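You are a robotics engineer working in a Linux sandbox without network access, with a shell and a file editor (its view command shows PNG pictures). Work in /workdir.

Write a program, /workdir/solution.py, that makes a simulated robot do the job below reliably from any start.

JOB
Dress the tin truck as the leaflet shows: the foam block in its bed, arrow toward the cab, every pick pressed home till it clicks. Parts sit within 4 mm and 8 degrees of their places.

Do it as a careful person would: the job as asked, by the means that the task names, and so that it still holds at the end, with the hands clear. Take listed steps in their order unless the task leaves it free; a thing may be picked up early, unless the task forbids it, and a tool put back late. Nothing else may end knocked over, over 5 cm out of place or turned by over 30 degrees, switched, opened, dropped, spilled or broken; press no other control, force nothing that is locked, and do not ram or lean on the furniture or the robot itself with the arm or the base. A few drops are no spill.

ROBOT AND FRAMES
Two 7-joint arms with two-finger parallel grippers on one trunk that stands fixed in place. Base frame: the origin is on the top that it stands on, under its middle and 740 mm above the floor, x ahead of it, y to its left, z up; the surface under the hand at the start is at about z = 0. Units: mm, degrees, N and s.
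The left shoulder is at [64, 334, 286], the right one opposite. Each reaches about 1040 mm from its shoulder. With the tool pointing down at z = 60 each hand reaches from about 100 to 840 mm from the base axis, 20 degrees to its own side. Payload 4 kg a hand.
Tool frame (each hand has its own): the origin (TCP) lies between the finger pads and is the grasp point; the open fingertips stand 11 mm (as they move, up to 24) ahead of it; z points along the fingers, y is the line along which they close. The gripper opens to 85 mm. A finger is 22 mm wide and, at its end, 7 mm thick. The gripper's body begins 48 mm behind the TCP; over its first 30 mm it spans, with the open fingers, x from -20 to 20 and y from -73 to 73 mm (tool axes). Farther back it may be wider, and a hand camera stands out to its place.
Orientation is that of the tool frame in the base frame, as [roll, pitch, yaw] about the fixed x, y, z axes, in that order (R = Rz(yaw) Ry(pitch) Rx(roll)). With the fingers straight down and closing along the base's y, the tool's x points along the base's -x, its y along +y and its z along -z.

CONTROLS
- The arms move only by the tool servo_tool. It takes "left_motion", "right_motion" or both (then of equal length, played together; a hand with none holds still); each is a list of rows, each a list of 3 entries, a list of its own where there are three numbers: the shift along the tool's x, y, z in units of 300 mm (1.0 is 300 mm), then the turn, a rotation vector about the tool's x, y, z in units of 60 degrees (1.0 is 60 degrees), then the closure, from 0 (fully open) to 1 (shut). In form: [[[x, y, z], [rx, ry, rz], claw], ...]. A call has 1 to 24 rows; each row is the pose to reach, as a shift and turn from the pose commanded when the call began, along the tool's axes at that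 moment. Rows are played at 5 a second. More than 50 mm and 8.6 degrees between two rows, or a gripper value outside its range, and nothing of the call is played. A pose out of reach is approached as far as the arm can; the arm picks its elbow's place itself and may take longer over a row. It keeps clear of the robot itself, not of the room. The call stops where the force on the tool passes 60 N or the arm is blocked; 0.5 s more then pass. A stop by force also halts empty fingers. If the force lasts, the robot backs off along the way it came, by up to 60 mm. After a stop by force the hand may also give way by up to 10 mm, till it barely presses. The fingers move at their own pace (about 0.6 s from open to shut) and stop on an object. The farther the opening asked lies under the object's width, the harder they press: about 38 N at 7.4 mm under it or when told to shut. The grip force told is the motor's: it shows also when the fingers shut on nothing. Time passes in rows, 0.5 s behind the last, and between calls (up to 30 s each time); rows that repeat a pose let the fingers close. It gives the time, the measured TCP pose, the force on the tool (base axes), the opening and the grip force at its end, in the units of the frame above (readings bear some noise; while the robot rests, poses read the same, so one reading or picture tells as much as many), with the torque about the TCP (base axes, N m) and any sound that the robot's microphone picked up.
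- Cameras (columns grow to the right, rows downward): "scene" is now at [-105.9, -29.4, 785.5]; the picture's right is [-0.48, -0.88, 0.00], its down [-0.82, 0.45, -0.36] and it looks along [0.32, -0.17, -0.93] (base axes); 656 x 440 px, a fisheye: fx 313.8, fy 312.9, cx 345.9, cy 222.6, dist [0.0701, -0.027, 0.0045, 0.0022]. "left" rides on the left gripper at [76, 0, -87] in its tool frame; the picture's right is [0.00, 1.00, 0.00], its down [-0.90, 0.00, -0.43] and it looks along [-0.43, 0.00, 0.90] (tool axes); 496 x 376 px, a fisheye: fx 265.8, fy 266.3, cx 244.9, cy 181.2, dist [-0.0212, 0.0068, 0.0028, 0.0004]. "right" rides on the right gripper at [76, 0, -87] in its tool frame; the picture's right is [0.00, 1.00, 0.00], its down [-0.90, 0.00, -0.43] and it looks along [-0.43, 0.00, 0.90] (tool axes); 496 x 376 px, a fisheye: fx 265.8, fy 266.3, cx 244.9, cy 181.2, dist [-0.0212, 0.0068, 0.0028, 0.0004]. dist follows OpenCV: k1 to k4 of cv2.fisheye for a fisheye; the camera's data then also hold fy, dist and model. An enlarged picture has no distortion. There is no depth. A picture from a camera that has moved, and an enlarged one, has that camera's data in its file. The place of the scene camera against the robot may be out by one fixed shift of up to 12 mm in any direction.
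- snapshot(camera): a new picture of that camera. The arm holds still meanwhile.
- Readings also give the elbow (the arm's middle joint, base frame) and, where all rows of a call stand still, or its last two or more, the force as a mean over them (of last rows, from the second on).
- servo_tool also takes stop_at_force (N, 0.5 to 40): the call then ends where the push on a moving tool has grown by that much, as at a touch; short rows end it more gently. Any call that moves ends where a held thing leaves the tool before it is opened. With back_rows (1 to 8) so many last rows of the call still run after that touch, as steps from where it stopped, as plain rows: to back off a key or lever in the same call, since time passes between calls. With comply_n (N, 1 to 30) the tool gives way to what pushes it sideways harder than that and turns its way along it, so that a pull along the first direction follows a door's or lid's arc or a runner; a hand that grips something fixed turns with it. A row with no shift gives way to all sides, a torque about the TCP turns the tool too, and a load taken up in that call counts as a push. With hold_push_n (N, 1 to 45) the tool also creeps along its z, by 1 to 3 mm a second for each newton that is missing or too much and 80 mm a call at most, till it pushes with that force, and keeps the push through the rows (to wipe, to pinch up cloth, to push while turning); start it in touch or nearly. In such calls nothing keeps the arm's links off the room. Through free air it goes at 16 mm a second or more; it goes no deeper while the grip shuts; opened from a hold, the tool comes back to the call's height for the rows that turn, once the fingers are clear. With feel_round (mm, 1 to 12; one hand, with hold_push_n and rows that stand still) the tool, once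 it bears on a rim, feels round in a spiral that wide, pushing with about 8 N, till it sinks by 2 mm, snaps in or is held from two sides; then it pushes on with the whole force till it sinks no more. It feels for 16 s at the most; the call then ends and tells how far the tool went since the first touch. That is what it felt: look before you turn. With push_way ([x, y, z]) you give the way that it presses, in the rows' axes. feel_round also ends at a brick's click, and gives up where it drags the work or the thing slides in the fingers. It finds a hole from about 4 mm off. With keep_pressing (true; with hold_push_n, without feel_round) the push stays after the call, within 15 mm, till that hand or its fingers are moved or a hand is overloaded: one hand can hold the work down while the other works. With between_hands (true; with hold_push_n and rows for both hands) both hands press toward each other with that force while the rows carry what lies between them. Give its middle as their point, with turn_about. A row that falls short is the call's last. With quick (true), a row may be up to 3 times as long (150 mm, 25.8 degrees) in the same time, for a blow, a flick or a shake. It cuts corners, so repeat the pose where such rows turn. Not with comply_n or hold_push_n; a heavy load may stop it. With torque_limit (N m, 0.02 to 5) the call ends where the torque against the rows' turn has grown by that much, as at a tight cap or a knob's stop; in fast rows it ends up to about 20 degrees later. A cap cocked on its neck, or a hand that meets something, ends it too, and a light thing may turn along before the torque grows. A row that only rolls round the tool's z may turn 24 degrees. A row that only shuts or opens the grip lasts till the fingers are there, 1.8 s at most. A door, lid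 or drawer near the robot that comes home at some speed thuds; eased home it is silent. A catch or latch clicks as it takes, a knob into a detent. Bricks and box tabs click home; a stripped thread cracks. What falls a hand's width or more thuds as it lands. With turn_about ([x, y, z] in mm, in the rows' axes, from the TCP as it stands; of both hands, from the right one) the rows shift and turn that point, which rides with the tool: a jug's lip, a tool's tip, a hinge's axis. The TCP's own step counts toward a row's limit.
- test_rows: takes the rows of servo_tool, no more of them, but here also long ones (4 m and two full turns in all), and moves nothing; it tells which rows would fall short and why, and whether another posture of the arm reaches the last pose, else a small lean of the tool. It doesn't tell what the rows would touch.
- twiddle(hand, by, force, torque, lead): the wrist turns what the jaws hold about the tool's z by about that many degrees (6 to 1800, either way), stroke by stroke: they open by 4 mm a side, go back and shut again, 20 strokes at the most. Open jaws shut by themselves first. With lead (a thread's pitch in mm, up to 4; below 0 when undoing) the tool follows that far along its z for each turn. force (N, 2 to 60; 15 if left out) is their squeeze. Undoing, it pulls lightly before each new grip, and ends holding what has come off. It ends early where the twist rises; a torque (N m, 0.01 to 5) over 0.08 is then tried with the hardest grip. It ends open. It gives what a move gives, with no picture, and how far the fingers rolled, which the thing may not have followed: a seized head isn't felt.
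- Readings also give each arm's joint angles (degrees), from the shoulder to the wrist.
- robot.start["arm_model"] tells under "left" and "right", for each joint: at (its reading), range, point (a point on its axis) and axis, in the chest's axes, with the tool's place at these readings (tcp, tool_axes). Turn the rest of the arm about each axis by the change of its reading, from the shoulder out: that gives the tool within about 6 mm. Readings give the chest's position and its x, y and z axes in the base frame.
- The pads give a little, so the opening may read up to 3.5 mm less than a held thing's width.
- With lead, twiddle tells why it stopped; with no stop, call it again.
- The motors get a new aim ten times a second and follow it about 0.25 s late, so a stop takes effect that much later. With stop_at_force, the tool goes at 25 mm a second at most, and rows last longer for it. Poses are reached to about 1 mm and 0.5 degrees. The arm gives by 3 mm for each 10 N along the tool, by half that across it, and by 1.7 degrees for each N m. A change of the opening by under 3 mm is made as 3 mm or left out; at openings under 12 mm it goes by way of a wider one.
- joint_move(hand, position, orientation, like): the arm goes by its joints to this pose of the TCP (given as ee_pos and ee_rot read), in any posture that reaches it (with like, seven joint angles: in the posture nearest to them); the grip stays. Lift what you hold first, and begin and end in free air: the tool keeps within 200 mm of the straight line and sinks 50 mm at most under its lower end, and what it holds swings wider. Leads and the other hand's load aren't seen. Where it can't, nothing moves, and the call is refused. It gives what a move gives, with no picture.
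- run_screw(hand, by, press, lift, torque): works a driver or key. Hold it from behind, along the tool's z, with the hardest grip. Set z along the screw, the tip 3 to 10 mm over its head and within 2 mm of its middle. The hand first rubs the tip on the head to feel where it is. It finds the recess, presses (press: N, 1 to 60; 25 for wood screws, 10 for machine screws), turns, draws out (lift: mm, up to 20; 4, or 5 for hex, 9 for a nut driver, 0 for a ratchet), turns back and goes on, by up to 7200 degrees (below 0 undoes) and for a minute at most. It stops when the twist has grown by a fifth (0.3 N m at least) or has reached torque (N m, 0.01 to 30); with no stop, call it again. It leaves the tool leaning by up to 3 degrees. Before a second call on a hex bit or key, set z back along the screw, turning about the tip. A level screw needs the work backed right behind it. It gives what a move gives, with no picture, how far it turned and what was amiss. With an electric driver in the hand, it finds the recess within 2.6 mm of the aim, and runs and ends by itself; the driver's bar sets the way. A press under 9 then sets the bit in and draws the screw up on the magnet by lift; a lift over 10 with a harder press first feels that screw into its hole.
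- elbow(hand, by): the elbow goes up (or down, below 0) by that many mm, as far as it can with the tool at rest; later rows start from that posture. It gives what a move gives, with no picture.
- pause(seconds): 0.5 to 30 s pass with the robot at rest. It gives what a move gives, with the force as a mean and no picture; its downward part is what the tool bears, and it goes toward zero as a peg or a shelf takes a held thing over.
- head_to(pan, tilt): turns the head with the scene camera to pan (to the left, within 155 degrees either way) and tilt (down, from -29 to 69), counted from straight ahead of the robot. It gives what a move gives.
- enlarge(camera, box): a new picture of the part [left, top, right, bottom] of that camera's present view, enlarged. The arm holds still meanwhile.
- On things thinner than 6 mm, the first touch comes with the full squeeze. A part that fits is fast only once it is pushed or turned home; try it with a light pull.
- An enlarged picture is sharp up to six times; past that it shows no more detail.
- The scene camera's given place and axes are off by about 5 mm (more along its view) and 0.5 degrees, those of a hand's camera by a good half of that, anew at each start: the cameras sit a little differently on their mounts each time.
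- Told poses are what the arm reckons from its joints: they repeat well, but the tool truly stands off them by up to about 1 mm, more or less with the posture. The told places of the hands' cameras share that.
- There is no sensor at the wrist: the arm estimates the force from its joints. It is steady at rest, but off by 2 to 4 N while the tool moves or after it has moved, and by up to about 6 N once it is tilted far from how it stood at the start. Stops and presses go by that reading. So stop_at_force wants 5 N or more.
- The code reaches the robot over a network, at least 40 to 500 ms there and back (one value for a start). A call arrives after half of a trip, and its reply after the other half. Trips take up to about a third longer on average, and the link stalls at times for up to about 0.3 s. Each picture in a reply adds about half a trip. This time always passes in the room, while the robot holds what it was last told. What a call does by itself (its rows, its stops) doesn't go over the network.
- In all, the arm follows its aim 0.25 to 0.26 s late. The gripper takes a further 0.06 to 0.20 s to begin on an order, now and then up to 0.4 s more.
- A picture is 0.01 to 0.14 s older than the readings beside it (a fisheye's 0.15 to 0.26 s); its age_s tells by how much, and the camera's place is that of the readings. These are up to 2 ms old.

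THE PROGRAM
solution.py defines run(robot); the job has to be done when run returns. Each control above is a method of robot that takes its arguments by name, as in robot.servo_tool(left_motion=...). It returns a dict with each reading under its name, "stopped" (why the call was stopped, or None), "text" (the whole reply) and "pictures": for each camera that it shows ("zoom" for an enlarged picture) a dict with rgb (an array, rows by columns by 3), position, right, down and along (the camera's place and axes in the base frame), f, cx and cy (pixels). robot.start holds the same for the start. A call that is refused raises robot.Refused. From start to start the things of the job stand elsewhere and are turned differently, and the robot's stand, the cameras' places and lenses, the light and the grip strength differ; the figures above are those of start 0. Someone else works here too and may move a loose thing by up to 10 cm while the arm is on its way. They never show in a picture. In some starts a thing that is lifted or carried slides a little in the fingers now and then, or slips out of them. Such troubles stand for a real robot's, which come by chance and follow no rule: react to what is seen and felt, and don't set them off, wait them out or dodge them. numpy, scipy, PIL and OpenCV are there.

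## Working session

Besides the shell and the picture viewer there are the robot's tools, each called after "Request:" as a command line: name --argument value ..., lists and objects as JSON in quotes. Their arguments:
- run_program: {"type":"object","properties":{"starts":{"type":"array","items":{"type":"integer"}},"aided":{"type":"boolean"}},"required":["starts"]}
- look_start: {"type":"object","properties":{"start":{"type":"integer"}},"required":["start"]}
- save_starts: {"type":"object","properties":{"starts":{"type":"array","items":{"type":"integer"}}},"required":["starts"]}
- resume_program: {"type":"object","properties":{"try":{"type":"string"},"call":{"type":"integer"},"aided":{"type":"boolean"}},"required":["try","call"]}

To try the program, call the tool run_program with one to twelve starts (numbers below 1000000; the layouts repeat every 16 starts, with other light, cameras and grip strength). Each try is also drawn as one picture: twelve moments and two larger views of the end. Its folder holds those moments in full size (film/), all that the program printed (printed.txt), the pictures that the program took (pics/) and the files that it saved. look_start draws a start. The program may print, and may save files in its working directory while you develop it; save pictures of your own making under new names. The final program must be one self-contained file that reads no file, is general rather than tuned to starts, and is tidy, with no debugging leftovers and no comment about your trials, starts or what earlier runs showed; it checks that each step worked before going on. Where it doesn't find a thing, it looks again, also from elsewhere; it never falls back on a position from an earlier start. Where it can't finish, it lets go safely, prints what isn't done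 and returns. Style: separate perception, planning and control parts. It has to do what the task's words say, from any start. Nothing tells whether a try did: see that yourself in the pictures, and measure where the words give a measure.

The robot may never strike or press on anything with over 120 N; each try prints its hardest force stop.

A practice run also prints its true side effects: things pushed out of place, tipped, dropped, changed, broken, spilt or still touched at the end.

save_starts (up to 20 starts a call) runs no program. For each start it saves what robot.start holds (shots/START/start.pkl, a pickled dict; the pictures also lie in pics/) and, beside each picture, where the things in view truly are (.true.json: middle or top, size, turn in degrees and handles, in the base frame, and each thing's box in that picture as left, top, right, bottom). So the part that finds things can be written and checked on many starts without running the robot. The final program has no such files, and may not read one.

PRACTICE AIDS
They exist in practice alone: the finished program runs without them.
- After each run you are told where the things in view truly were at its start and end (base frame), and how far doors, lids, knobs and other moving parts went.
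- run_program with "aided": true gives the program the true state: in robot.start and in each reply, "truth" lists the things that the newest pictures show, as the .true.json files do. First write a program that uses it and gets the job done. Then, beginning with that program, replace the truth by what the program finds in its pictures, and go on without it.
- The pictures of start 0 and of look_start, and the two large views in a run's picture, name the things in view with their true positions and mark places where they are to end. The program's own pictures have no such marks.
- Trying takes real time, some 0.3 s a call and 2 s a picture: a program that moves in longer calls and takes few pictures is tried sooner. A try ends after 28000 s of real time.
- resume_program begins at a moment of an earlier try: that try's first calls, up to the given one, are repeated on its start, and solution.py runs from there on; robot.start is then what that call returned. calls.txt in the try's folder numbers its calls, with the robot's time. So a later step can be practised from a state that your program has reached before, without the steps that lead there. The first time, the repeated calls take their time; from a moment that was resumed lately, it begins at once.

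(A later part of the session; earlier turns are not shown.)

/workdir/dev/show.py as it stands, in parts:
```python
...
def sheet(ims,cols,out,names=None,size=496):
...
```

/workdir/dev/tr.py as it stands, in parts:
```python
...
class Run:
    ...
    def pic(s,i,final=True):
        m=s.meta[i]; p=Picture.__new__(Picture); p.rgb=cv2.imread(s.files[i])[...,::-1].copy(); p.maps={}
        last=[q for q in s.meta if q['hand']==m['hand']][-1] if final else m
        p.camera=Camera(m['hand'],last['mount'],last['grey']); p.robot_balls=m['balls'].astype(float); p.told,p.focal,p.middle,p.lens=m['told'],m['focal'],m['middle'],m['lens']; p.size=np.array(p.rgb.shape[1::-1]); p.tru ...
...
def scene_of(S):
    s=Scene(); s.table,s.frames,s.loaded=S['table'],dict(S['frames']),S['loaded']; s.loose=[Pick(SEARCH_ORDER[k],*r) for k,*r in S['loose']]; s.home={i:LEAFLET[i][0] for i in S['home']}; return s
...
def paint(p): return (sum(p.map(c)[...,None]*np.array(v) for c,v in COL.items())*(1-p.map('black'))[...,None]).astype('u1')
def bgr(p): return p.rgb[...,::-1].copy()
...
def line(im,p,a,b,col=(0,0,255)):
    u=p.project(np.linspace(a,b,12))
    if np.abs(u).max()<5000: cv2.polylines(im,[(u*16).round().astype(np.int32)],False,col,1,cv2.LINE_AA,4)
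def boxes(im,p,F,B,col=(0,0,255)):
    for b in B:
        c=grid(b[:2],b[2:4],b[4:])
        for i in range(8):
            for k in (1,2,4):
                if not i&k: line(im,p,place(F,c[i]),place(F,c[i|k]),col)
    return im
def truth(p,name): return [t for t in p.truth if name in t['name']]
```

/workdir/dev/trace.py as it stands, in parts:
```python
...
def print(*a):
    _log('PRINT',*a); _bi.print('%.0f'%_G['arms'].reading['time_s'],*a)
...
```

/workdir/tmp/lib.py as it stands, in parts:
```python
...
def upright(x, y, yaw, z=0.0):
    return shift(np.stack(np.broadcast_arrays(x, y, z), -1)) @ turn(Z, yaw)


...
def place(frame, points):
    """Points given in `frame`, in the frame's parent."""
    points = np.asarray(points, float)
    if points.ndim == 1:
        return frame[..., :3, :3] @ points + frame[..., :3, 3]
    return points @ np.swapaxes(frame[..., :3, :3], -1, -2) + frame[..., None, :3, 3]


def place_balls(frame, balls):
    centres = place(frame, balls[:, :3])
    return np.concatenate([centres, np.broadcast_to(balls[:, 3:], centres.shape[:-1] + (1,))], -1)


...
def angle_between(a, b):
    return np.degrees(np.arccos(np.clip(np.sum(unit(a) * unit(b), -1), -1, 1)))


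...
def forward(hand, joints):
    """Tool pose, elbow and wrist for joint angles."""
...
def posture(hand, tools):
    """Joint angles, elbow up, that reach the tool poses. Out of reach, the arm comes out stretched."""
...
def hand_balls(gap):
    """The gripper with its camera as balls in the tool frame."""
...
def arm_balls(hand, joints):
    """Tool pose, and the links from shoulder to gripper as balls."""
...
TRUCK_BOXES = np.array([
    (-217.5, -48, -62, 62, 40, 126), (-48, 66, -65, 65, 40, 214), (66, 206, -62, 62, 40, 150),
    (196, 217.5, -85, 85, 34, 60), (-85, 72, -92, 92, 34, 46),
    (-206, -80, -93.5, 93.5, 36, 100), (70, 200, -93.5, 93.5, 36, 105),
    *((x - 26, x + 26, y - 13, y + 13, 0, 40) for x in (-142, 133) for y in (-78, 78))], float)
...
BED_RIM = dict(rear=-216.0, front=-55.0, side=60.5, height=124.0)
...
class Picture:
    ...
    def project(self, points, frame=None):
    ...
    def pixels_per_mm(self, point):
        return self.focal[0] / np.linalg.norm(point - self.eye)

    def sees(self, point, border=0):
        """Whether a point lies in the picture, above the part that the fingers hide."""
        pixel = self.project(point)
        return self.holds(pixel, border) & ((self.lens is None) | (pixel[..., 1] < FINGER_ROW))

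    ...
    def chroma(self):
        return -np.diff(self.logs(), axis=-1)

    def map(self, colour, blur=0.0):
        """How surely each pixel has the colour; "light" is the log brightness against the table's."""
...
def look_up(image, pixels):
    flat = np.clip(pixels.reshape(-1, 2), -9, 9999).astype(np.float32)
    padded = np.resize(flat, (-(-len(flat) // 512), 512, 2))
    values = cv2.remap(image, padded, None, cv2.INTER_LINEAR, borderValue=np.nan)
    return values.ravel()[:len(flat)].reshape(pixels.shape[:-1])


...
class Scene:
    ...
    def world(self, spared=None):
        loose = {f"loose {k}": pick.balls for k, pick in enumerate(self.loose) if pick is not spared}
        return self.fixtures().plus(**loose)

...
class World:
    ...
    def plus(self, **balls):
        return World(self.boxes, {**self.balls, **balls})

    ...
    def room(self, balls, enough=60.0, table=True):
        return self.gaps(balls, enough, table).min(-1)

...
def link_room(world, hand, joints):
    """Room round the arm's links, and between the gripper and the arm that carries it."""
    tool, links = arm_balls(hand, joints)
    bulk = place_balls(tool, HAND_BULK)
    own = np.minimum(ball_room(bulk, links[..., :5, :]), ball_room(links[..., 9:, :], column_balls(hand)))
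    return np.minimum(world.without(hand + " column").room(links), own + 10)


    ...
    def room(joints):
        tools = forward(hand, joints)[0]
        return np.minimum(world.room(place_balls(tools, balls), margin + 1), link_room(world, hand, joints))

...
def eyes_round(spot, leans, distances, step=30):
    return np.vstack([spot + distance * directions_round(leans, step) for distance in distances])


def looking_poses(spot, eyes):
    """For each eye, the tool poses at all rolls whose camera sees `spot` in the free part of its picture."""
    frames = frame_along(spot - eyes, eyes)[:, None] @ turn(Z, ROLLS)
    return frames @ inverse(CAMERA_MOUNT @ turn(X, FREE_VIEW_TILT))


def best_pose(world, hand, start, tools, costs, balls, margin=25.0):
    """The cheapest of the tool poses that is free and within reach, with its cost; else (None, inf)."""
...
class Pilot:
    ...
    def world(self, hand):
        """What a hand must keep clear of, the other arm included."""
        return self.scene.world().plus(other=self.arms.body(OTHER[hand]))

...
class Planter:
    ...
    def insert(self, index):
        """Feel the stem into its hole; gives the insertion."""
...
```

```bash
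cd /workdir && cat src/74_planting* dev/trace.py dev/tr.py dev/x1.py dev/build.sh dev/lg.sh
```

```text
# =============================================================================
# The job: the picks
# =============================================================================

FEELING_OFFSETS = [(0, 0), (2.5, 0), (-2.5, 0), (0, 2.5), (0, -2.5)]


class Planter:
    """Takes picks and presses them into the foam."""

    def __init__(self, arms, scene, pilot, lookout):
        self.arms, self.scene, self.pilot, self.lookout = arms, scene, pilot, lookout
        self.hand = self.kind = self.grip = None    # of the pick that is being carried
        self.failed = []                            # tool poses at which taking a pick went wrong

    def held(self):
        return Pick(self.kind, self.arms.tool(self.hand) @ inverse(self.grip.tool))

    def hold(self, hand, kind, grip):
        self.hand, self.kind, self.grip = hand, kind, grip
        self.arms.load[hand] = place_balls(inverse(grip.tool), kind.balls)

    def drop_hold(self):
        self.arms.load[self.hand] = np.zeros((0, 4))
        self.hand = self.kind = self.grip = None

    def has(self, hand, grip):
        """Whether the fingers' gap fits the grip."""
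        return grip.width - 4.5 < self.arms.gap(hand) < grip.width + 5

    def pinch(self, hand, grip):
        self.arms.set_gap(hand, grip.width - 8)
        return self.has(hand, grip)

    def relay(self, kind, index, spared=None):
        starts = {hand: self.arms.plain_joints(hand) for hand in HANDS}
        return Relay(self.scene.world(spared), kind, self.scene.hole(index), starts)

    def take(self, pick, index):
        """Take up a loose pick in a grip that leads to its hole."""
        arms, kind = self.arms, pick.kind
        pick, pictures = self.lookout.examine(pick)
        options = [option for hand in HANDS for option in takings(self.scene.world(pick), hand, pick)]
        for option in options:
            tool = pick.frame @ option.grip.tool
            option.cost += 5 * sum(np.dot(apart(tool, bad), (1, 0.6)) < 15 for bad in self.failed)
        _, taking, _ = self.relay(kind, index, pick).best(sorted(options, key=lambda option: option.cost))
        hand, grip, tool = taking.hand, taking.grip, pick.frame @ taking.grip.tool
        self.failed.append(tool)
        arms.set_gap(hand, grip.opening)
        self.pilot.go(hand, tool @ shift(-STAND_OFF * Z), [tool, shift(taking.departure[-1]) @ tool])
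        tool = self.aim_again(hand, pick, grip, pictures)
        stopped = arms.slide(hand, tool @ shift(-40 * Z), tool @ shift(-25 * Z), row_mm=15)
        stopped = stopped or arms.slide(hand, tool, row_mm=4, stop_at_force=8)
        if stopped and apart(arms.tool(hand), tool)[0] > 4 or not self.pinch(hand, grip):
            arms.set_gap(hand, grip.opening)
            arms.slide(hand, tool @ shift(-STAND_OFF * Z))
            raise Setback(f"the fingers missed the {kind.name}")
        self.scene.loose.remove(pick)
        self.hold(hand, kind, replace(grip, tool=inverse(pick.frame) @ arms.tool(hand)))
        arms.slide(hand, *(shift(taking.departure) @ arms.tool(hand)), row_mm=5, stop_at_force=15)

    def aim_again(self, hand, pick, grip, pictures):
        """From just before a pick, check that it is still there and correct the aim."""
        picture, screens = self.lookout.pick_picture(hand, pick), self.scene.fixtures()
        fit = fit_pick(pick.kind, pick.frame, [*pictures, picture], screens, [1.5] * len(pictures) + [0.3],
                       reaches=(4, 2, 1.5, 1))
        view = (picture, fit.frame, in_view(pick.kind, fit.frame, picture, screens))
        if pick_score(pick.kind, [view]) < UNSEEN - 0.04 or np.linalg.norm(fit.head - pick.head) > 8:
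            self.scene.loose.remove(pick)
            raise Lost(f"the {pick.kind.name} has been moved", pick.middle)
        between_fingers = place(grip.tool, (fingertip(grip.width) - grip.bite) * Z)
        correction = place(fit.frame, between_fingers) - place(pick.frame, between_fingers)
        tool = pick.frame @ grip.tool
        balls = place_balls(tool, hand_balls(grip.width))
        correction[2] = max(correction[2], 0.6 - (balls[:, 2] - balls[:, 3]).min()) if grip.bite > 8 else 0
        pick.frame = fit.frame
        return shift(correction) @ tool

    def measure(self):
        """Measure the pick in the hand with both hands' cameras, from where they are."""
        hand, kind, guess = self.hand, self.kind, self.held()
        if not self.has(hand, self.grip):
            raise Lost(f"the {kind.name} has slipped out of the fingers", guess.middle)
        pictures = [self.lookout.pick_picture(side, guess) for side in (hand, OTHER[hand])]
        handle = self.arms.tool(hand) @ shift((fingertip(self.grip.width) - self.grip.bite) * Z)

        def fitted(frame):
            return fit_pick(kind, frame, pictures, self.scene.fixtures(), (0.2, 1.0), handle, (8, 2, 8, 15, 20, 15))

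        fit = fitted(guess.frame)
        if fit.score < CLEAR:
            swings = handle @ turn(Y, np.arange(-60, 61, 4.0))[:, None] @ shift(grid([-8, 0, 8], [0], [-8, 0, 8]))
            frames = (swings @ inverse(handle) @ guess.frame).reshape(-1, 4, 4)
            fit = max(fit, fitted(frames[rough_scores(kind, frames, pictures).argmax()]), key=lambda fit: fit.score)
        if fit.score < LIKELY:
            if kind.flat and self.grip.part == "head":
                raise Lost(f"the {kind.name} is not to be seen in the hand", guess.middle)
            raise Setback(f"the {kind.name} is hard to make out in the hand")
        self.hold(hand, kind, replace(self.grip, tool=inverse(fit.frame) @ self.arms.tool(hand)))
        return fit

    def hand_over(self, taker):
        """Pass the pick to the other hand, which takes it with the grip `taker`."""
        arms, hand, other = self.arms, self.hand, OTHER[self.hand]
        starts = {side: arms.plain_joints(side) for side in HANDS}
        frame = find_meeting(self.scene.world(), hand, self.kind, self.grip, taker, starts)
        if frame is None:
            raise NoWay("no place to pass the pick on")
        arms.set_gap(other, taker.opening)
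        self.pilot.go(hand, frame @ self.grip.tool)
        arms.travel(self.pilot.world(other), other, frame @ taker.tool @ shift(-(STAND_OFF + 10) * Z))
        fit = self.measure()
        tool = fit.frame @ taker.tool
        if handover_room(self.grip, [taker])[0] < 1 or not reachable(self.scene.world(), other, tool[None], 2.0)[0][0]:
            raise Setback("the pick sits in the hand otherwise than planned")
        stopped = arms.slide(other, tool @ shift(-45 * Z), tool @ shift(-25 * Z), row_mm=15)
        stopped = stopped or arms.slide(other, tool, row_mm=5, stop_at_force=8)
        if stopped or not self.pinch(other, taker):
            arms.set_gap(other, taker.opening)
            arms.slide(other, tool @ shift(-STAND_OFF * Z))
            raise Setback("the second hand missed the pick")
        kind, opening = self.kind, self.grip.release + 4
        self.drop_hold()
        self.hold(other, kind, replace(taker, tool=inverse(fit.frame) @ arms.tool(other)))
        arms.set_gap(hand, opening)
        arms.slide(hand, arms.tool(hand) @ shift(-(STAND_OFF + 10) * Z), row_mm=15)

    def insertion(self, index):
        way = best_insertion(self.scene.world(), self.hand, self.kind, self.grip, self.scene.hole(index),
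                             self.arms.plain_joints(self.hand))
        if way is None:
            raise NoWay("the grip does not suit the hole")
        return way

    def show(self, index):
        """Hold the pick near its hole as it will go in, and measure both."""
        arms, hand, other, scene = self.arms, self.hand, OTHER[self.hand], self.scene
        frame = self.insertion(index).frame
        goal, _ = self.pilot.choose(hand, *showing_poses(scene.world(), scene.table, self.kind, self.grip, frame), margin=12)
        if goal is None:
            raise NoWay("no room over the hole")
        self.pilot.go(hand, goal, [frame @ self.grip.tool])
        pick = self.held()
        shares = np.linspace(0, 1, 3)
        tools, links = arm_balls(hand, posture(hand, between(goal, frame @ self.grip.tool, shares)))
        needed = np.concatenate([links, place_balls(tools, arms.balls(hand))], 1).reshape(-1, 4)
        eyes = eyes_round(pick.middle, (40, 55, 68, 80), (220, 330), 20)
        stems = place(pick.frame, np.outer([-self.kind.foot, -self.kind.foot / 2, 0], Z))
        costs = (pick_view_costs(scene.world().plus(holder=arms.body(hand, loaded=False)), pick, eyes, [arms.eye(hand)])
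                 + backdrop_costs(scene.world(), scene.table, self.kind, eyes, stems))
        view, _ = self.pilot.choose(other, looking_poses(pick.middle, eyes), costs[:, None],
                                    scene.world().plus(holder=needed), 40)
        if view is None:
            raise NoWay("no place from which to see the pick in the hand")
        arms.travel(self.pilot.world(other), other, view)
        self.lookout.follow_foam(hand)
        self.measure()
        return scene.hole(index) @ inverse(scene.hole(index)) @ frame

    def insert(self, index):
        """Feel the stem into its hole; gives the insertion."""
        arms, hand, kind, way = self.arms, self.hand, self.kind, self.insertion(index)

        def tool(depth, aside=(0, 0)):
            return way.frame @ shift((*aside, kind.foot - depth)) @ self.grip.tool

        self.pilot.go(hand, tool(-50), [tool(kind.foot)])
        arms.slide(hand, tool(-12), row_mm=12)
        for aside in FEELING_OFFSETS:
            arms.slide(hand, tool(-4, aside), row_mm=4)
            if not arms.slide(hand, tool(9, aside), row_mm=0.8, stop_at_force=5):
                arms.slide(hand, tool(min(kind.foot - way.short, kind.foot - 7), aside), row_mm=2, stop_at_force=8)
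                return way
            if not self.has(hand, self.grip):
                break
            arms.slide(hand, tool(-7, aside), row_mm=6)
        arms.slide(hand, tool(-50), row_mm=15)
        raise Setback(f"the {kind.name} missed its hole")

    def let_go(self):
        hand, release = self.hand, self.grip.release
        self.drop_hold()
        self.arms.set_gap(hand, release)
        self.arms.slide(hand, self.arms.tool(hand) @ shift(-45 * Z), row_mm=12)

    def push_home(self, hand, home):
        """Push down to the tool pose `home` and beyond it, harder each time, until the pick clicks."""
        arms, rest = self.arms, self.arms.force(hand)
        for beyond in (2.5, 4.5, 6.5, 9, 12):
            stopped = arms.slide(hand, shift(-beyond * Z) @ home, row_mm=2, stop_at_force=25)
            if arms.has_heard("snap") or stopped or (arms.force(hand) - rest)[2] > 24:
                break
        return arms.has_heard("snap")

    def press(self, kind, index, short):
        """Press on the head of a round pick that stands in its hole."""
        tools, costs, gap = pressing_poses(kind, self.scene.hole(index))
        world, choices = self.scene.world(), []
        for hand in HANDS:
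            goal, cost = best_pose(world, hand, self.arms.plain_joints(hand), tools, costs, hand_balls(gap), 3)
            choices.append((cost, hand, goal))
        _, hand, home = min(choices, key=lambda choice: choice[0])
        if home is None:
            raise NoWay(f"no room to press the {kind.name}")
        self.pilot.go(hand, shift(50 * Z) @ home, [home])
        self.arms.set_gap(hand, gap)
        self.arms.slide(hand, shift((max(short, 8) + 4) * Z) @ home, row_mm=12)
        clicked = self.push_home(hand, home)
        self.arms.slide(hand, shift(50 * Z) @ home)
        return clicked

    def plant(self, index):
        """One go at a hole, from whatever state the last one left."""
        kind = LEAFLET[index][0]
        if self.hand is None:
            self.take(self.choose_pick(kind), index)
        for _ in range(4):
            _, _, following = self.relay(kind, index).best([Taking(self.hand, self.grip, None, 0.0)])
            if not following:
                break
            self.hand_over(following[0])
        self.show(index)
        self.arms.sounds.clear()
        way = self.insert(index)
        standing = Pick(kind, shift(max(way.short, 5) * Z) @ way.frame)
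        clicked = kind.flat and self.push_home(self.hand, way.frame @ self.grip.tool)
        self.let_go()
        self.scene.loose.append(standing)
        if not (clicked or not kind.flat and self.press_standing(standing, index, way.short)):
            raise Setback(f"the {kind.name} did not click")
        self.scene.loose.remove(standing)
        self.scene.home[index] = kind

    def press_standing(self, standing, index, short):
        self.scene.loose.remove(standing)
        try:
            return self.press(standing.kind, index, short)
        finally:
            self.scene.loose.append(standing)

    def choose_pick(self, kind):
        if not any(pick.kind is kind for pick in self.scene.loose):
            self.lookout.search([kind])
        picks = [pick for pick in self.scene.loose if pick.kind is kind]
        if not picks:
            raise Setback(f"no {kind.name} is to be found")
        return max(picks, key=lambda pick: pick.score)
# ---- development tracer (not part of the final program)
import pickle as _pk, time as _tm, os as _os, resource as _rs, traceback as _tb, builtins as _bi
_L=open('log.txt','w',buffering=1); _G=dict(depth=0,pics=[],calls=0,truth=[],arms=None,job=None)
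np.set_printoptions(precision=1,suppress=True,linewidth=200)
def _log(*a):
    A=_G['arms']; _bi.print('%6.1f #%d p%d'%(A.reading['time_s'] if A else 0,_G['calls'],len(_G['pics'])-1),' '*_G['depth']+' '.join(map(str,a)),file=_L)
def print(*a):
    _log('PRINT',*a); _bi.print('%.0f'%_G['arms'].reading['time_s'],*a)
def _err(p):
    tt=[t for t in _G['truth'] if p.kind.name in t['name'] and 'size' in t]
    if not tt: return ''
    L={CREAM:77,PINK:82}.get(p.kind,p.kind.top+p.kind.foot); mid=place(p.frame,(L/2-p.kind.foot)*Z)
    t=min(tt,key=lambda t:np.linalg.norm(t['centre']-mid))
    return ' err%s dt%.0f(t%d)'%(mid-t['centre'],angle_between(p.frame[:3,2],Z)-t['tilt'],t['tilt'])+(' dyaw%.0f'%((yaw_of(p.frame)-t['yaw']+90)%180-90) if p.kind.flat else '')
def _fmt(v):
    if isinstance(v,Pick): return '<%s %s ax%s s%.2f sp%.1f%s>'%(v.kind.name,v.middle.round(),(v.frame[:3,2]*100).round().astype(int),v.score,v.spread,_err(v))
    if isinstance(v,Grip): return '<%s z%.0f lean%.0f bite%.1f op%d>'%(v.part,place(v.tool,(fingertip(v.width)-v.bite)*Z)[2],angle_between(-v.tool[:3,2],Z)*(1 if v.tool[2,0]<0 else -1),v.bite,v.opening)
    if isinstance(v,Taking): return '<%s %s c%.1f dep%s>'%(v.hand,_fmt(v.grip),v.cost,None if v.departure is None else v.departure[0].round())
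    if isinstance(v,Insertion): return '<ins yaw%.0f short%d c%.1f>'%(yaw_of(v.frame),v.short,v.cost)
    if isinstance(v,Kind): return v.name
    if isinstance(v,np.ndarray) and v.shape==(4,4): return '[%s z%s x%s]'%(v[:3,3],(v[:3,2]*100).round().astype(int),(v[:3,0]*100).round().astype(int))
    if isinstance(v,(list,tuple)): return '('+','.join(filter(None,map(_fmt,v[:13])))+')'
    if isinstance(v,(str,int,bool,np.bool_)) or v is None: return str(v)
    if isinstance(v,float): return '%.2f'%v
    if isinstance(v,np.ndarray) and v.size<5: return str(v)
    return ''
def _wrap(owner,name,enter=True):
    f=getattr(owner,name) if owner else globals()[name]
    def g(*a,**k):
        if enter: _log(name,*filter(None,map(_fmt,a)))
        _G['depth']+=1; t=_tm.process_time()
        try: r=f(*a,**k)
        except Setback as e: _G['depth']-=1; _log('!!',name,e); raise
        _G['depth']-=1
        if r is not None: _log('=',name,_fmt(r),'cpu%.0f'%(_tm.process_time()-t) if _tm.process_time()-t>3 else '')
        return r
    setattr(owner,name,g) if owner else globals().__setitem__(name,g)
_call=Arms.call
def _c(self,control,**k):
    _G['arms']=self; r=_call(self,control,**k); _G['calls']+=1
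    for t in r.get('truth',[]):
        if 'size' in t: _G['truth']=[u for u in _G['truth'] if not(u['name']==t['name'] and (u['call']<_G['calls'] and (np.linalg.norm(np.subtract(u['centre'],t['centre']))<60 or _G['calls']-u['call']>0)))]+[dict(t,call=_G['calls'])]
    h='left' if 'left_motion' in k or k.get('hand')=='left' else 'right'
    if control in('elbow','joint_move'): _log(control,h,r[h+'_joint angles'])
    if control=='servo_tool' and (r['stopped'] or r.get('heard') or 'stop_at_force' in k or len(k[h+'_motion'])==2 and not np.any(np.abs(k[h+'_motion'][0][0])>1e-6)):
        _log('  .',h[0],np.array(r[h+'_ee_pos']),'F',np.array(r[h+'_wrist_force']),'gap',r[h+'_finger_gap'],r[h+'_grasp_force'],(r['stopped'] or '')[:150],r.get('heard') or '')
    return r
Arms.call=_c
_pic=Arms.picture
def _p(self,hand,box=None):
    p=_pic(self,hand,box); p.index=len(_G['pics'])
    _G['pics'].append(dict(hand=hand,told=p.told,focal=p.focal,middle=p.middle,lens=p.lens,balls=p.robot_balls.astype('f4'),mount=p.camera.mount,grey=p.camera.grey,call=_G['calls'],truth=list(_G['truth']),tools={h:self.tool(h) for h in HANDS}))
    return p
Arms.picture=_p
def _pack(p): return (SEARCH_ORDER.index(p.kind),p.frame,p.score,p.spread)
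def _state(job):
    s=job.scene; P=job.planter
    return dict(table=s.table,frames=dict(s.frames),loose=[_pack(p) for p in s.loose],home=list(s.home),loaded=s.loaded,call=_G['calls'],pic=len(_G['pics']),claw=dict(job.arms.claw),
        cams={h:(c.mount,c.grey) for h,c in job.arms.cameras.items()},carrier=job.carrier,joints={h:job.arms.joints(h) for h in HANDS},held=None if P.hand is None else (P.hand,SEARCH_ORDER.index(P.kind),vars(P.grip)))
_ST=[]
def _save(): _pk.dump(dict(pics=_G['pics'],states=_ST),open('t.pkl','wb'))
def _mark(owner,name):
    f=getattr(owner,name)
    def g(*a,**k):
        _ST.append(dict(_state(_G['job']),at=name)); _save(); return f(*a,**k)
    setattr(owner,name,g)
def _truthline(*names):
    _log('truth',[(t['name'][:9],t['centre'],t['yaw'],t['tilt']) for t in _G['truth'] if any(n in t['name'] for n in names)])
_ff=Lookout.follow_foam
def _f(self,hand):
    a=self.scene.frames['foam']; r=_ff(self,hand); b=self.scene.frames['foam']; _log('follow_foam',r,b[:3,3]-a[:3,3],'%.1f'%(yaw_of(b)-yaw_of(a)),b[:3,3]); _truthline('foam'); return r
Lookout.follow_foam=_f
for _o,_ns in ((Job,'look_round load_foam plant'),(Lookout,'survey calibrate look_at_bed look_at_foam search examine look_aslant'),(Loader,'take lower measure_grip'),(Planter,'take aim_again measure hand_over show insert push_home press'),(Pilot,'park')):
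    for _n in _ns.split(): _wrap(_o,_n)
for _o,_n in ((Relay,'best'),(Scene,'find'),(None,'calibrate'),(None,'fit_truck'),(Loader,'foam_in_view')): _wrap(_o,_n,False)
for _o,_n in ((Job,'plant'),(Job,'load_foam'),(Planter,'measure'),(Planter,'aim_again'),(Lookout,'examine'),(Planter,'insert'),(Relay,'best')): _mark(_o,_n)
def _restore(job,S):
    s=job.scene; s.table,s.frames,s.loaded=S['table'],S['frames'],S['loaded']; s.loose=[Pick(SEARCH_ORDER[k],*r) for k,*r in S['loose']]; s.home={i:LEAFLET[i][0] for i in S['home']}
    job.carrier=S['carrier']; job.arms.claw=dict(S['claw'])
    for h,(m,g) in S['cams'].items(): job.arms.cameras[h].mount,job.arms.cameras[h].grey=m,g
    if S['held']: job.planter.hold(S['held'][0],SEARCH_ORDER[S['held'][1]],Grip(**S['held'][2]))
def _script(job): job.do()
def run(robot):
    job=_G['job']=Job(robot); _G['arms']=job.arms
    try: _script(job)
    except Exception: _log(_tb.format_exc()); _bi.print(_tb.format_exc()[-900:])
    _ST.append(dict(_state(job),at='end')); _save()
    _bi.print('home',len(job.scene.home),'t %.0f cpu %.0f mem %d pics %d'%(job.arms.reading['time_s'],_tm.process_time(),_rs.getrusage(0).ru_maxrss/1e3,len(_G['pics'])))
import sys,pickle,glob,json,os,numpy as np,cv2,subprocess
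sys.path[:0]=['/workdir/tmp','/workdir/dev']
if not os.environ.get('NOBUILD'): subprocess.run(['/workdir/dev/build.sh','/workdir/tmp/lib.py'])
from lib import *
import lib
from show import sheet
np.set_printoptions(precision=1,suppress=True,linewidth=200)
class Run:
    def __init__(s,n,run=None):
        s.dir=sorted(glob.glob(f'/workdir/runs/{run or "*"}_start{n}'))[-1]; D=pickle.load(open(s.dir+'/t.pkl','rb')); s.meta,s.states=D['pics'],D['states']
        s.files=sorted(f for f in glob.glob(s.dir+'/pics/*.png') if not os.path.basename(f).startswith('000'))[-len(s.meta):] if not os.path.exists(s.dir+'/x') else None
        s.files=sorted((f for f in glob.glob(s.dir+'/pics/*.png') if not os.path.basename(f).startswith('000')),key=lambda f:int(os.path.basename(f).split('_')[0]))
    def pic(s,i,final=True):
        m=s.meta[i]; p=Picture.__new__(Picture); p.rgb=cv2.imread(s.files[i])[...,::-1].copy(); p.maps={}
        last=[q for q in s.meta if q['hand']==m['hand']][-1] if final else m
        p.camera=Camera(m['hand'],last['mount'],last['grey']); p.robot_balls=m['balls'].astype(float); p.told,p.focal,p.middle,p.lens=m['told'],m['focal'],m['middle'],m['lens']; p.size=np.array(p.rgb.shape[1::-1]); p.truth=m['truth']; p.tools=m['tools']; return p
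    def state(s,call=None,pic=None,at=None):
        c=[S for S in s.states if (call is None or S['call']<=call) and (pic is None or S['pic']<=pic) and (at is None or S['at']==at)]; return c[-1]
def scene_of(S):
    s=Scene(); s.table,s.frames,s.loaded=S['table'],dict(S['frames']),S['loaded']; s.loose=[Pick(SEARCH_ORDER[k],*r) for k,*r in S['loose']]; s.home={i:LEAFLET[i][0] for i in S['home']}; return s
COL=dict(grey=(90,90,90),tin=(230,230,230),cream=(150,230,255),wood=(40,70,120),orange=(0,140,255),yellow=(0,255,255),red=(0,0,255),pink=(200,150,255),purple=(180,0,180),stem=(0,130,0),foam=(200,255,0))
def paint(p): return (sum(p.map(c)[...,None]*np.array(v) for c,v in COL.items())*(1-p.map('black'))[...,None]).astype('u1')
def bgr(p): return p.rgb[...,::-1].copy()
def dots(im,p,pts,col=(0,255,255),r=1.3):
    for u in p.project(np.reshape(pts,(-1,3))):
        if np.abs(u).max()<3000: cv2.circle(im,tuple((u*16).round().astype(int).tolist()),int(r*16),col,-1,cv2.LINE_AA,4)
    return im
def outline(im,p,kind,frame,W=None,col=(255,255,0)):
    pts=kind.outline.contour(frame,p.eye)[0]; v=in_view(kind,frame,p,W or World()); dots(im,p,pts[v],col); dots(im,p,pts[~v],(255,0,255),1); return im
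def line(im,p,a,b,col=(0,0,255)):
    u=p.project(np.linspace(a,b,12))
    if np.abs(u).max()<5000: cv2.polylines(im,[(u*16).round().astype(np.int32)],False,col,1,cv2.LINE_AA,4)
def boxes(im,p,F,B,col=(0,0,255)):
    for b in B:
        c=grid(b[:2],b[2:4],b[4:])
        for i in range(8):
            for k in (1,2,4):
                if not i&k: line(im,p,place(F,c[i]),place(F,c[i|k]),col)
    return im
def truth(p,name): return [t for t in p.truth if name in t['name']]
def _script(job):
    job.look_round(); _truthline('truck','rack','foam'); _log(_fmt(list(job.scene.frames.values()))); 
    for p in job.scene.loose: _log(_fmt(p))
    job.lookout.look_at_bed('right'); T=job.scene.frames['truck']
    for x,y,z,d in ((-131,0,124,(0,0,1)),(-131,0,124,(-.4,0,1)),(-130,80,60,(0,1,1)),(-130,-80,60,(0,-1,1)),(0,-80,60,(0,-1,.5)),(0,80,60,(0,1,.5)),(-217,0,60,(-1,0,.5)),(0,0,100,(0,0,1)),(0,-92,40,(0,0,1))):
        s=place(T,(x,y,z)); eyes=eyes_round(s,(0,15,22,35,45,55,65),(260,330,420),15)
        h=job.pilot.face(s,eyes,0.3*angle_between(eyes-s,T[:3,:3]@d),['right']); job.arms.close_up(h,s,130); _log('truckview')
    attempt(job.load_foam,2); _truthline('truck','foam'); _log(_fmt(job.scene.frames['foam']),_fmt(job.loader.bed()))
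#!/bin/bash
# usage: build.sh out [extra files]
cd /workdir; out=$1; shift
python3 - "$out" src/*.py "$@" <<'P'
import sys
open(sys.argv[1],'w').write("\n\n\n".join(open(f).read().strip("\n") for f in sys.argv[2:])+"\n")
P
#!/bin/bash
# lg.sh START [from-regex] [n] : newest log of that start
f=$(ls -d /workdir/runs/*_start$1 | tail -1)/log.txt
if [ -z "$2" ]; then cat $f; else awk -v re="$2" -v n=${3:-60} '!s&&$0~re{s=1} s&&n-->0' $f; fi | cut -c1-${W:-230}
```

View /workdir/start0/pics/000_scene.png

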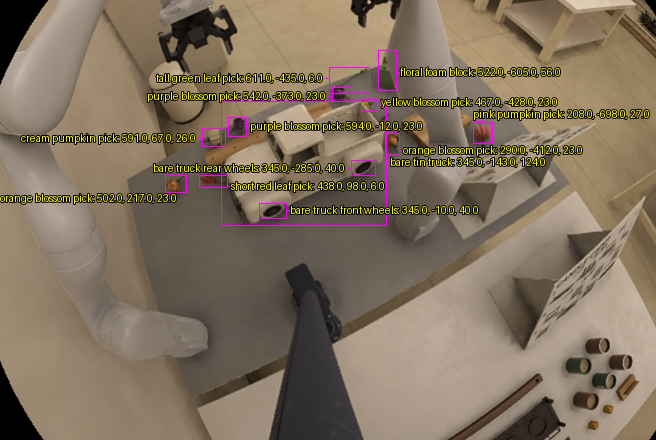

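```bash
cd /workdir && ls runs shots tmp | head -120; W=200 dev/lg.sh 32 | head -120
```

```text
runs:
002_start1
003_start2
004_start2
005_start2
006_start6
007_start6
008_start6
009_start6
010_start6
011_start0
011_start1
011_start2
011_start3
011_start4
011_start5
012_start22
012_start25
012_start26
012_start30
013_start16
013_start17
013_start18
013_start19
013_start20
013_start21
013_start23
013_start24
013_start27
013_start28
013_start29
013_start31
014_start32
014_start46

shots:
0
1
10
11
12
13
14
15
2
3
4
5
6
7
8
9

tmp:
a.txt
b.txt
ba.py
c.py
k.py
l2.png
lay.png
leaflet.png
lib.py
list.py
m.py
o.png
pk16.pkl
pk17.pkl
pk18.pkl
pk19.pkl
pk20.pkl
pk21.pkl
pk22.pkl
pk23.pkl
pk24.pkl
pk25.pkl
pk26.pkl
pk27.pkl
pk28.pkl
pk29.pkl
pk30.pkl
pk31.pkl
pl.py
r.png
s.pkl
s.png
sc0.png
sc1.png
sc2.png
sc3.png
st16.pkl
st17.pkl
st18.pkl
st19.pkl
st20.pkl
st21.pkl
st22.pkl
st23.pkl
st24.pkl
st25.pkl
st26.pkl
st27.pkl
st28.pkl
st29.pkl
st30.pkl
st31.pkl
t.py
t2.py
u.py
   0.0 #0 p-1 look_round
   0.0 #0 p-1  survey
  23.5 #12 p5   elbow right [-44.4, 20.2, 28.2, 65.7, 2.0, 97.1, -93.3]
  50.3 #31 p17   elbow right [51.1, -16.7, -29.1, 99.7, 2.2, 90.0, -64.6]
  50.3 #33 p19  = survey () cpu8
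  50.3 #33 p19  calibrate (right,left)
  50.3 #33 p19   look_at_foam (right,left)
  62.7 #35 p20   = look_at_foam (right) 
  80.2 #42 p23   = calibrate ([[ 520.9 -603.8    0.4] z[  0   0 100] x[67 74  0]],0.15) 
  80.2 #42 p23  = calibrate right 
  80.2 #42 p23  search (orange blossom,orange blossom,purple blossom,purple blossom,yellow blossom,cream pumpkin,pink pumpkin,red leaf,red leaf,green leaf,green leaf,sign) ()
  80.2 #42 p23   = find (<purple blossom [ 546. -369.   22.] ax[91 41 -5] s0.75 sp5.3 err[ 3.8  3.9 -1.3] dt3(t90)>,<pink pumpkin [ 213. -699.   32.] ax[-82  55  16] s0.74 sp3.7 err[-0.8  2.3  6. ] dt
  80.2 #42 p23   look_aslant [ 303.3 -584.6   90. ] [-1.  -0.1  0. ]
 103.5 #44 p24   = look_aslant  
 103.5 #44 p24   = find (<sign [ 273. -588.   66.] ax[-12  -2  99] s0.53 sp2.4 err[ 7.2  3.  -3.4] dt7(t0) dyaw0>) cpu3
 103.5 #44 p24 truth [('bare tin ', [345.0, -143.0, 124.0], 90.0, 0), ('floral fo', [522.0, -605.0, 56.0], 48.0, 0), ('truck lea', [46.0, -640.0, 133.0], 90.0, 0), ('square pi', [303.0, -586.0, 17.0],
 103.5 #44 p24 ([[ 345.1 -142.6    0. ] z[  0   0 100] x[  0 100   0]],[[ 520.9 -603.8    0.4] z[  0   0 100] x[67 74  0]],[[ 142.2 -639.2    0. ] z[  0   0 100] x[100   1   0]],[[507.8 -96.9   0. ] z
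 103.5 #44 p24 <purple blossom [ 546. -369.   22.] ax[91 41 -5] s0.75 sp5.3 err[ 3.8  3.9 -1.3] dt3(t90)>
 103.5 #44 p24 <pink pumpkin [ 213. -699.   32.] ax[-82  55  16] s0.74 sp3.7 err[-0.8  2.3  6. ] dt-3(t84)>
 103.5 #44 p24 <green leaf [ 610. -434.    6.] ax[-25  97  -2] s0.73 sp4.0 err[-0.9  1.3  0.3] dt0(t91) dyaw2>
 103.5 #44 p24 <green leaf [ 191. -517.    5.] ax[-34  94  -2] s0.70 sp2.9 err[-0.7  1.7 -0.9] dt0(t91) dyaw-1>
 103.5 #44 p24 <purple blossom [593. -10.  16.] ax[ 49 -87   4] s0.69 sp6.4 err[-1.2  1.7 -6.9] dt-2(t90)>
 103.5 #44 p24 <yellow blossom [ 467. -426.   23.] ax[  0 100  -5] s0.69 sp5.0 err[-0.1  2.2  0.2] dt3(t90)>
 103.5 #44 p24 <orange blossom [ 291. -412.   24.] ax[ 97 -23  -2] s0.67 sp3.7 err[0.6 0.1 1.4] dt1(t90)>
 103.5 #44 p24 <red leaf [437. 102.   7.] ax[70 71 -5] s0.66 sp4.8 err[-1.2  4.1  1.2] dt1(t92) dyaw-1>
 103.5 #44 p24 <red leaf [ 391. -404.    4.] ax[-27  96  -3] s0.64 sp4.4 err[-0.7  2.2 -1.7] dt-0(t92) dyaw-0>
 103.5 #44 p24 <cream pumpkin [587.  76.  27.] ax[-11 -99   0] s0.60 sp5.1 err[-5.2  1.7  0.7] dt-6(t96)>
 103.5 #44 p24 <orange blossom [497. 224.  22.] ax[-30  95  -4] s0.53 sp5.2 err[-5.4  6.8 -0.8] dt2(t90)>
 103.5 #44 p24 <sign [ 273. -588.   66.] ax[-12  -2  99] s0.53 sp2.4 err[ 7.2  3.  -3.4] dt7(t0) dyaw0>
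 103.5 #44 p24 look_at_bed right
 118.8 #49 p26  = fit_truck ([[ 343.  -143.4    0. ] z[  0   0 100] x[ -1 100   0]],0.12) 
 121.3 #51 p27 truckview
 124.1 #53 p28 truckview
 136.4 #56 p28 elbow right [-17.9, -3.4, -152.9, 122.4, 17.9, 93.4, 110.5]
 136.4 #57 p29 truckview
 136.4 #57 p29 park left
 139.4 #58 p29 Traceback (most recent call last):
  File "solution.py", line 2475, in run
    try: _script(job)
         ~~~~~~~^^^^^
  File "solution.py", line 2487, in _script
    h=job.pilot.face(s,eyes,0.3*angle_between(eyes-s,T[:3,:3]@d),['right']); job.arms.close_up(h,s,130); _log('truckview')
  File "solution.py", line 1785, in face
    self.go(hand, goal)
    ~~~~~~~^^^^^^^^^^^^
  File "solution.py", line 1777, in go
    self.arms.travel(self.world(hand), hand, goal, **options)
    ~~~~~~~~~~~~~~~~^^^^^^^^^^^^^^^^^^^^^^^^^^^^^^^^^^^^^^^^^
  File "solution.py", line 1699, in travel
    way = plan_route(world, hand, self.plain_joints(hand), posture(hand, goal), self.balls(hand))
  File "solution.py", line 1245, in plan_route
    raise NoWay(f"no free way for the {hand} arm")
<run_path>.NoWay: no free way for the right arm
```

```bash
cd /workdir && export OMP_NUM_THREADS=1 OPENBLAS_NUM_THREADS=1 && cat > tmp/a.py <<'E'
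import sys; sys.path.insert(0,'dev')
from tr import *
R=Run(32); S=R.states[-1]; sc=scene_of(S); print(S['joints'])
T=sc.frames['truck']
s=place(T,(-130,-80,60)); d=(0,-1,1)
eyes=eyes_round(s,(0,15,22,35,45,55,65),(260,330,420),15)
tools=looking_poses(s,eyes); costs=0.3*angle_between(eyes-s,T[:3,:3]@d)
tool=forward('right',S['joints']['right'])[0]
st=posture('right',tool); print('plain',st, tool[:3,3])
g,c=best_pose(sc.world(),'right',st,tools,costs[:,None],hand_balls(85))
print(g,posture('right',g),c)
lt,ll=arm_balls('left',S['joints']['left'])
W=sc.world().plus(other=np.vstack([ll,place_balls(lt,hand_balls(85))]))
J=np.linspace(st,posture('right',g),15)
print(W.room(place_balls(forward('right',J)[0],hand_balls(85))),link_room(W,'right',J))
ims=[]
for i in (25,26,27,28,29):
    p=R.pic(i); im=bgr(p); t=truth(p,'bare tin')[0]; F=upright(*t['centre'][:2],t['yaw'])
    ims.append(im.copy()); boxes(im,p,F,TRUCK_BOXES); 
    r,f,sd,h=BED_RIM.values()
    for a,b in (((r,-sd,h),(f,-sd,h)),((r,sd,h),(f,sd,h)),((r,-sd,h),(r,sd,h))): line(im,p,place(F,a),place(F,b),(0,255,0))
    ims.append(im)
print([i.shape for i in ims])
cv2.imwrite('tmp/o.png',np.vstack([np.hstack(ims[2*k:2*k+2]) for k in (0,3,4)]))
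E
python3 tmp/a.py; cat dev/show.py
```

```text
{'right': array([ -17.8,   -3.4, -152.8,  122.4,   17.9,   93.4,  110.5]), 'left': array([ 10.1,  -2.6,  -1.1,  88.2,  -0.2,  94.2, 123.6])}
plain [136.4   3.   -0.  122.4  18.3  94.  108.6] [  61.1 -197.3  297.7]
[[   0.8    0.2   -0.6  497.6]
 [   0.3   -1.     0.1 -287.7]
 [  -0.5   -0.2   -0.8  211.9]
 [   0.     0.     0.     1. ]] [  2.5  47.9  -0.   60.5  -4.5 105.3  11.5] 3.355078662883632
[60.  40.1 10.   5.7 -1.  27.8 60.  56.9 26.2 16.6  9.7  8.  17.6 29.1 60. ] [ 41.4  -3.4 -51.5 -31.1  26.8  60.   60.   60.   55.9  60.   60.   60.   60.   60.   60. ]
[(496, 496, 3), (496, 496, 3), (496, 496, 3), (496, 496, 3), (496, 496, 3), (496, 496, 3), (496, 496, 3), (496, 496, 3), (496, 496, 3), (496, 496, 3)]
import pickle,sys,cv2,numpy as np
def sheet(ims,cols,out,names=None,size=496):
    T=[]
    for i,im in enumerate(ims):
        s=size/max(im.shape[:2]); im=cv2.resize(im,None,fx=s,fy=s,interpolation=cv2.INTER_AREA if s<1 else cv2.INTER_CUBIC)
        t=np.zeros((size,size,3),np.uint8); t[:im.shape[0],:im.shape[1]]=im[:size,:size]
        if names: cv2.putText(t,str(names[i]),(4,16),0,0.55,(0,255,255),1,cv2.LINE_AA)
        T.append(t)
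    while len(T)%cols: T.append(np.zeros_like(T[0]))
    cv2.imwrite(out,np.vstack([np.hstack(T[i:i+cols]) for i in range(0,len(T),cols)]))
if __name__=='__main__':
    P=pickle.load(open(sys.argv[1],'rb'))
    sheet([p['rgb'][...,::-1].copy() for p in P.values()],4,'tmp/o.png',list(P))
```

View /workdir/tmp/o.png

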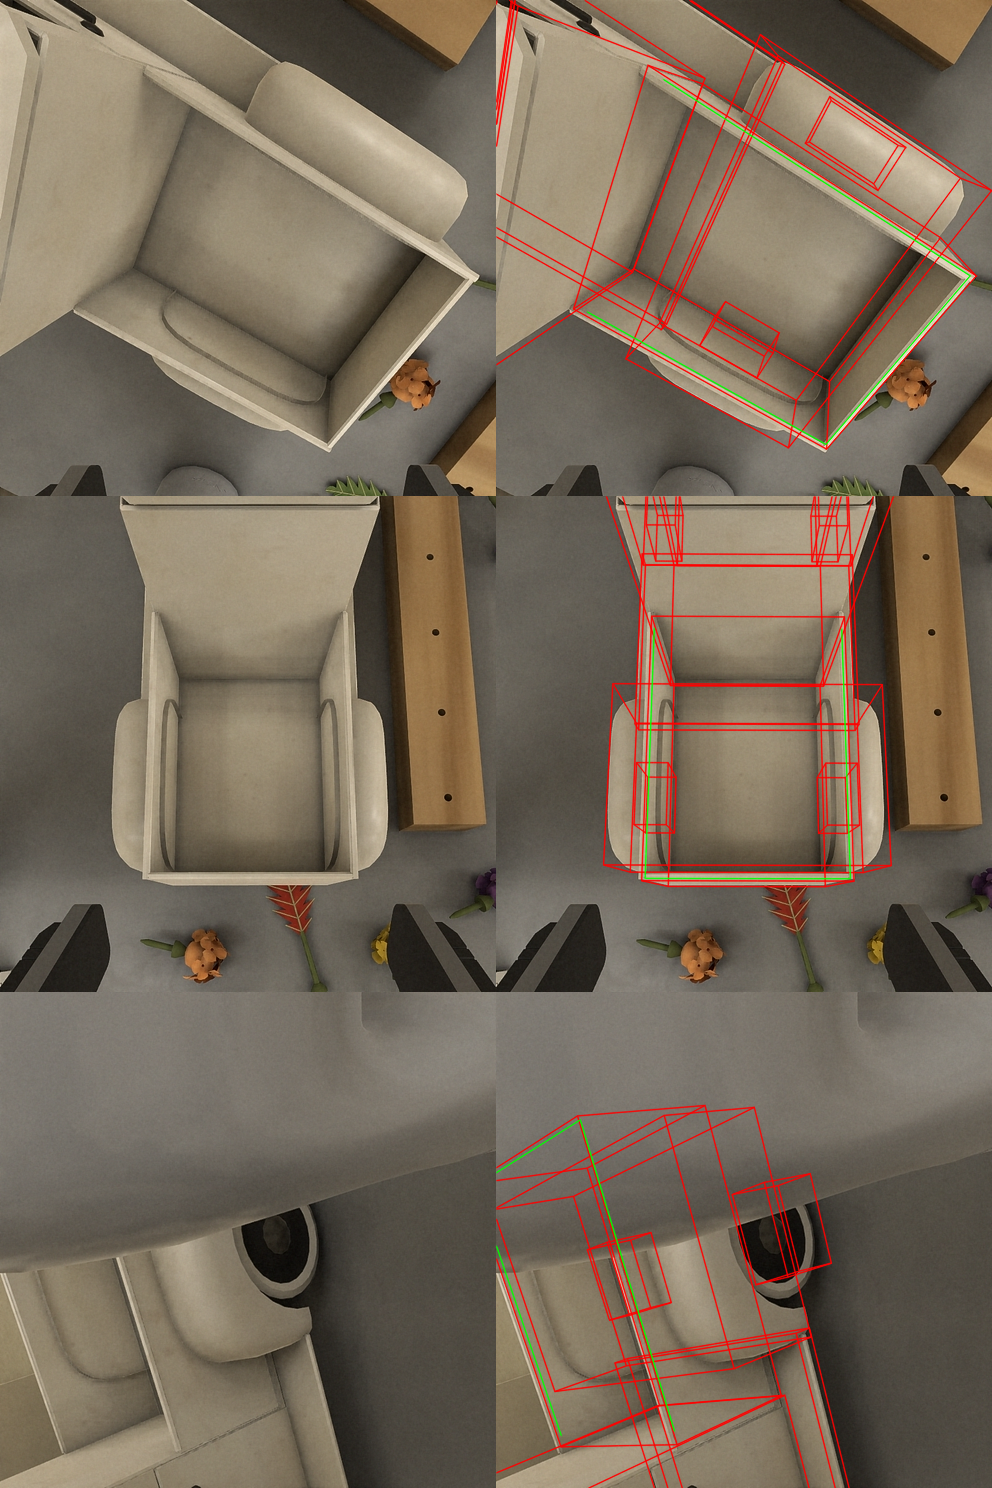

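```bash
cd /workdir && export OMP_NUM_THREADS=1 OPENBLAS_NUM_THREADS=1 && cat > tmp/a.py <<'E'
import sys; sys.path.insert(0,'dev')
from tr import *
ims=[]
for n in (32,46):
  R=Run(n)
  for i in range(len(R.meta)):
    p=R.pic(i); t=truth(p,'sign') or truth(R.pic(len(R.meta)-1),'sign')
    if not t or p.lens is not None: continue
    t=t[0]; F=upright(*t['centre'][:2],t['yaw'],34)
    pts=place(F,np.outer([10,30,50,62],Z))
    if p.sees(pts,20).all():
        u=p.project(pts); ch=look_up3=np.stack([look_up(np.ascontiguousarray(p.chroma()[...,k]),u)-p.camera.grey[k] for k in (0,1)],-1)
        c=u.mean(0); h=int(70*p.pixels_per_mm(pts[1])); x0,y0=np.maximum(c-h,0).astype(int)
        print(n,i,'%.1f'%p.pixels_per_mm(pts[1]),(ch*100).round().tolist(),look_up(p.map('light'),u))
        ims+= [bgr(p)[y0:y0+2*h,x0:x0+2*h],paint(p)[y0:y0+2*h,x0:x0+2*h]]
sheet(ims[:16],4,'tmp/o.png',size=300)
E
python3 tmp/a.py
```

```text
32 7 0.9 [[28.0, 46.0], [27.0, 43.0], [30.0, 47.0], [22.0, 32.0]] [-0.9 -0.7 -0.9 -1.2]
32 9 0.9 [[24.0, 42.0], [24.0, 41.0], [22.0, 35.0], [16.0, 27.0]] [-0.7 -0.6 -0.5 -1. ]
32 13 0.9 [[29.0, 45.0], [28.0, 48.0], [27.0, 45.0], [20.0, 30.0]] [-0.6 -0.6 -0.5 -0.6]
32 24 2.0 [[27.0, 46.0], [29.0, 48.0], [27.0, 48.0], [28.0, 47.0]] [-0.4 -0.3 -0.3 -0.3]
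46 9 0.9 [[25.0, 39.0], [24.0, 40.0], [25.0, 39.0], [17.0, 23.0]] [-0.5 -0.5 -0.5 -1.2]
46 13 0.9 [[28.0, 43.0], [29.0, 43.0], [28.0, 47.0], [23.0, 33.0]] [-0.6 -0.5 -0.5 -0.8]
46 17 0.8 [[30.0, 51.0], [26.0, 46.0], [10.0, 12.0], [3.0, 3.0]] [-0.6 -0.5 -0.4 -0.4]
46 24 1.6 [[22.0, 34.0], [25.0, 39.0], [25.0, 42.0], [24.0, 42.0]] [-0.2 -0.2 -0.3 -0.3]
46 25 1.3 [[31.0, 47.0], [29.0, 46.0], [27.0, 41.0], [25.0, 40.0]] [-0.7 -0.6 -0.5 -0.5]
```

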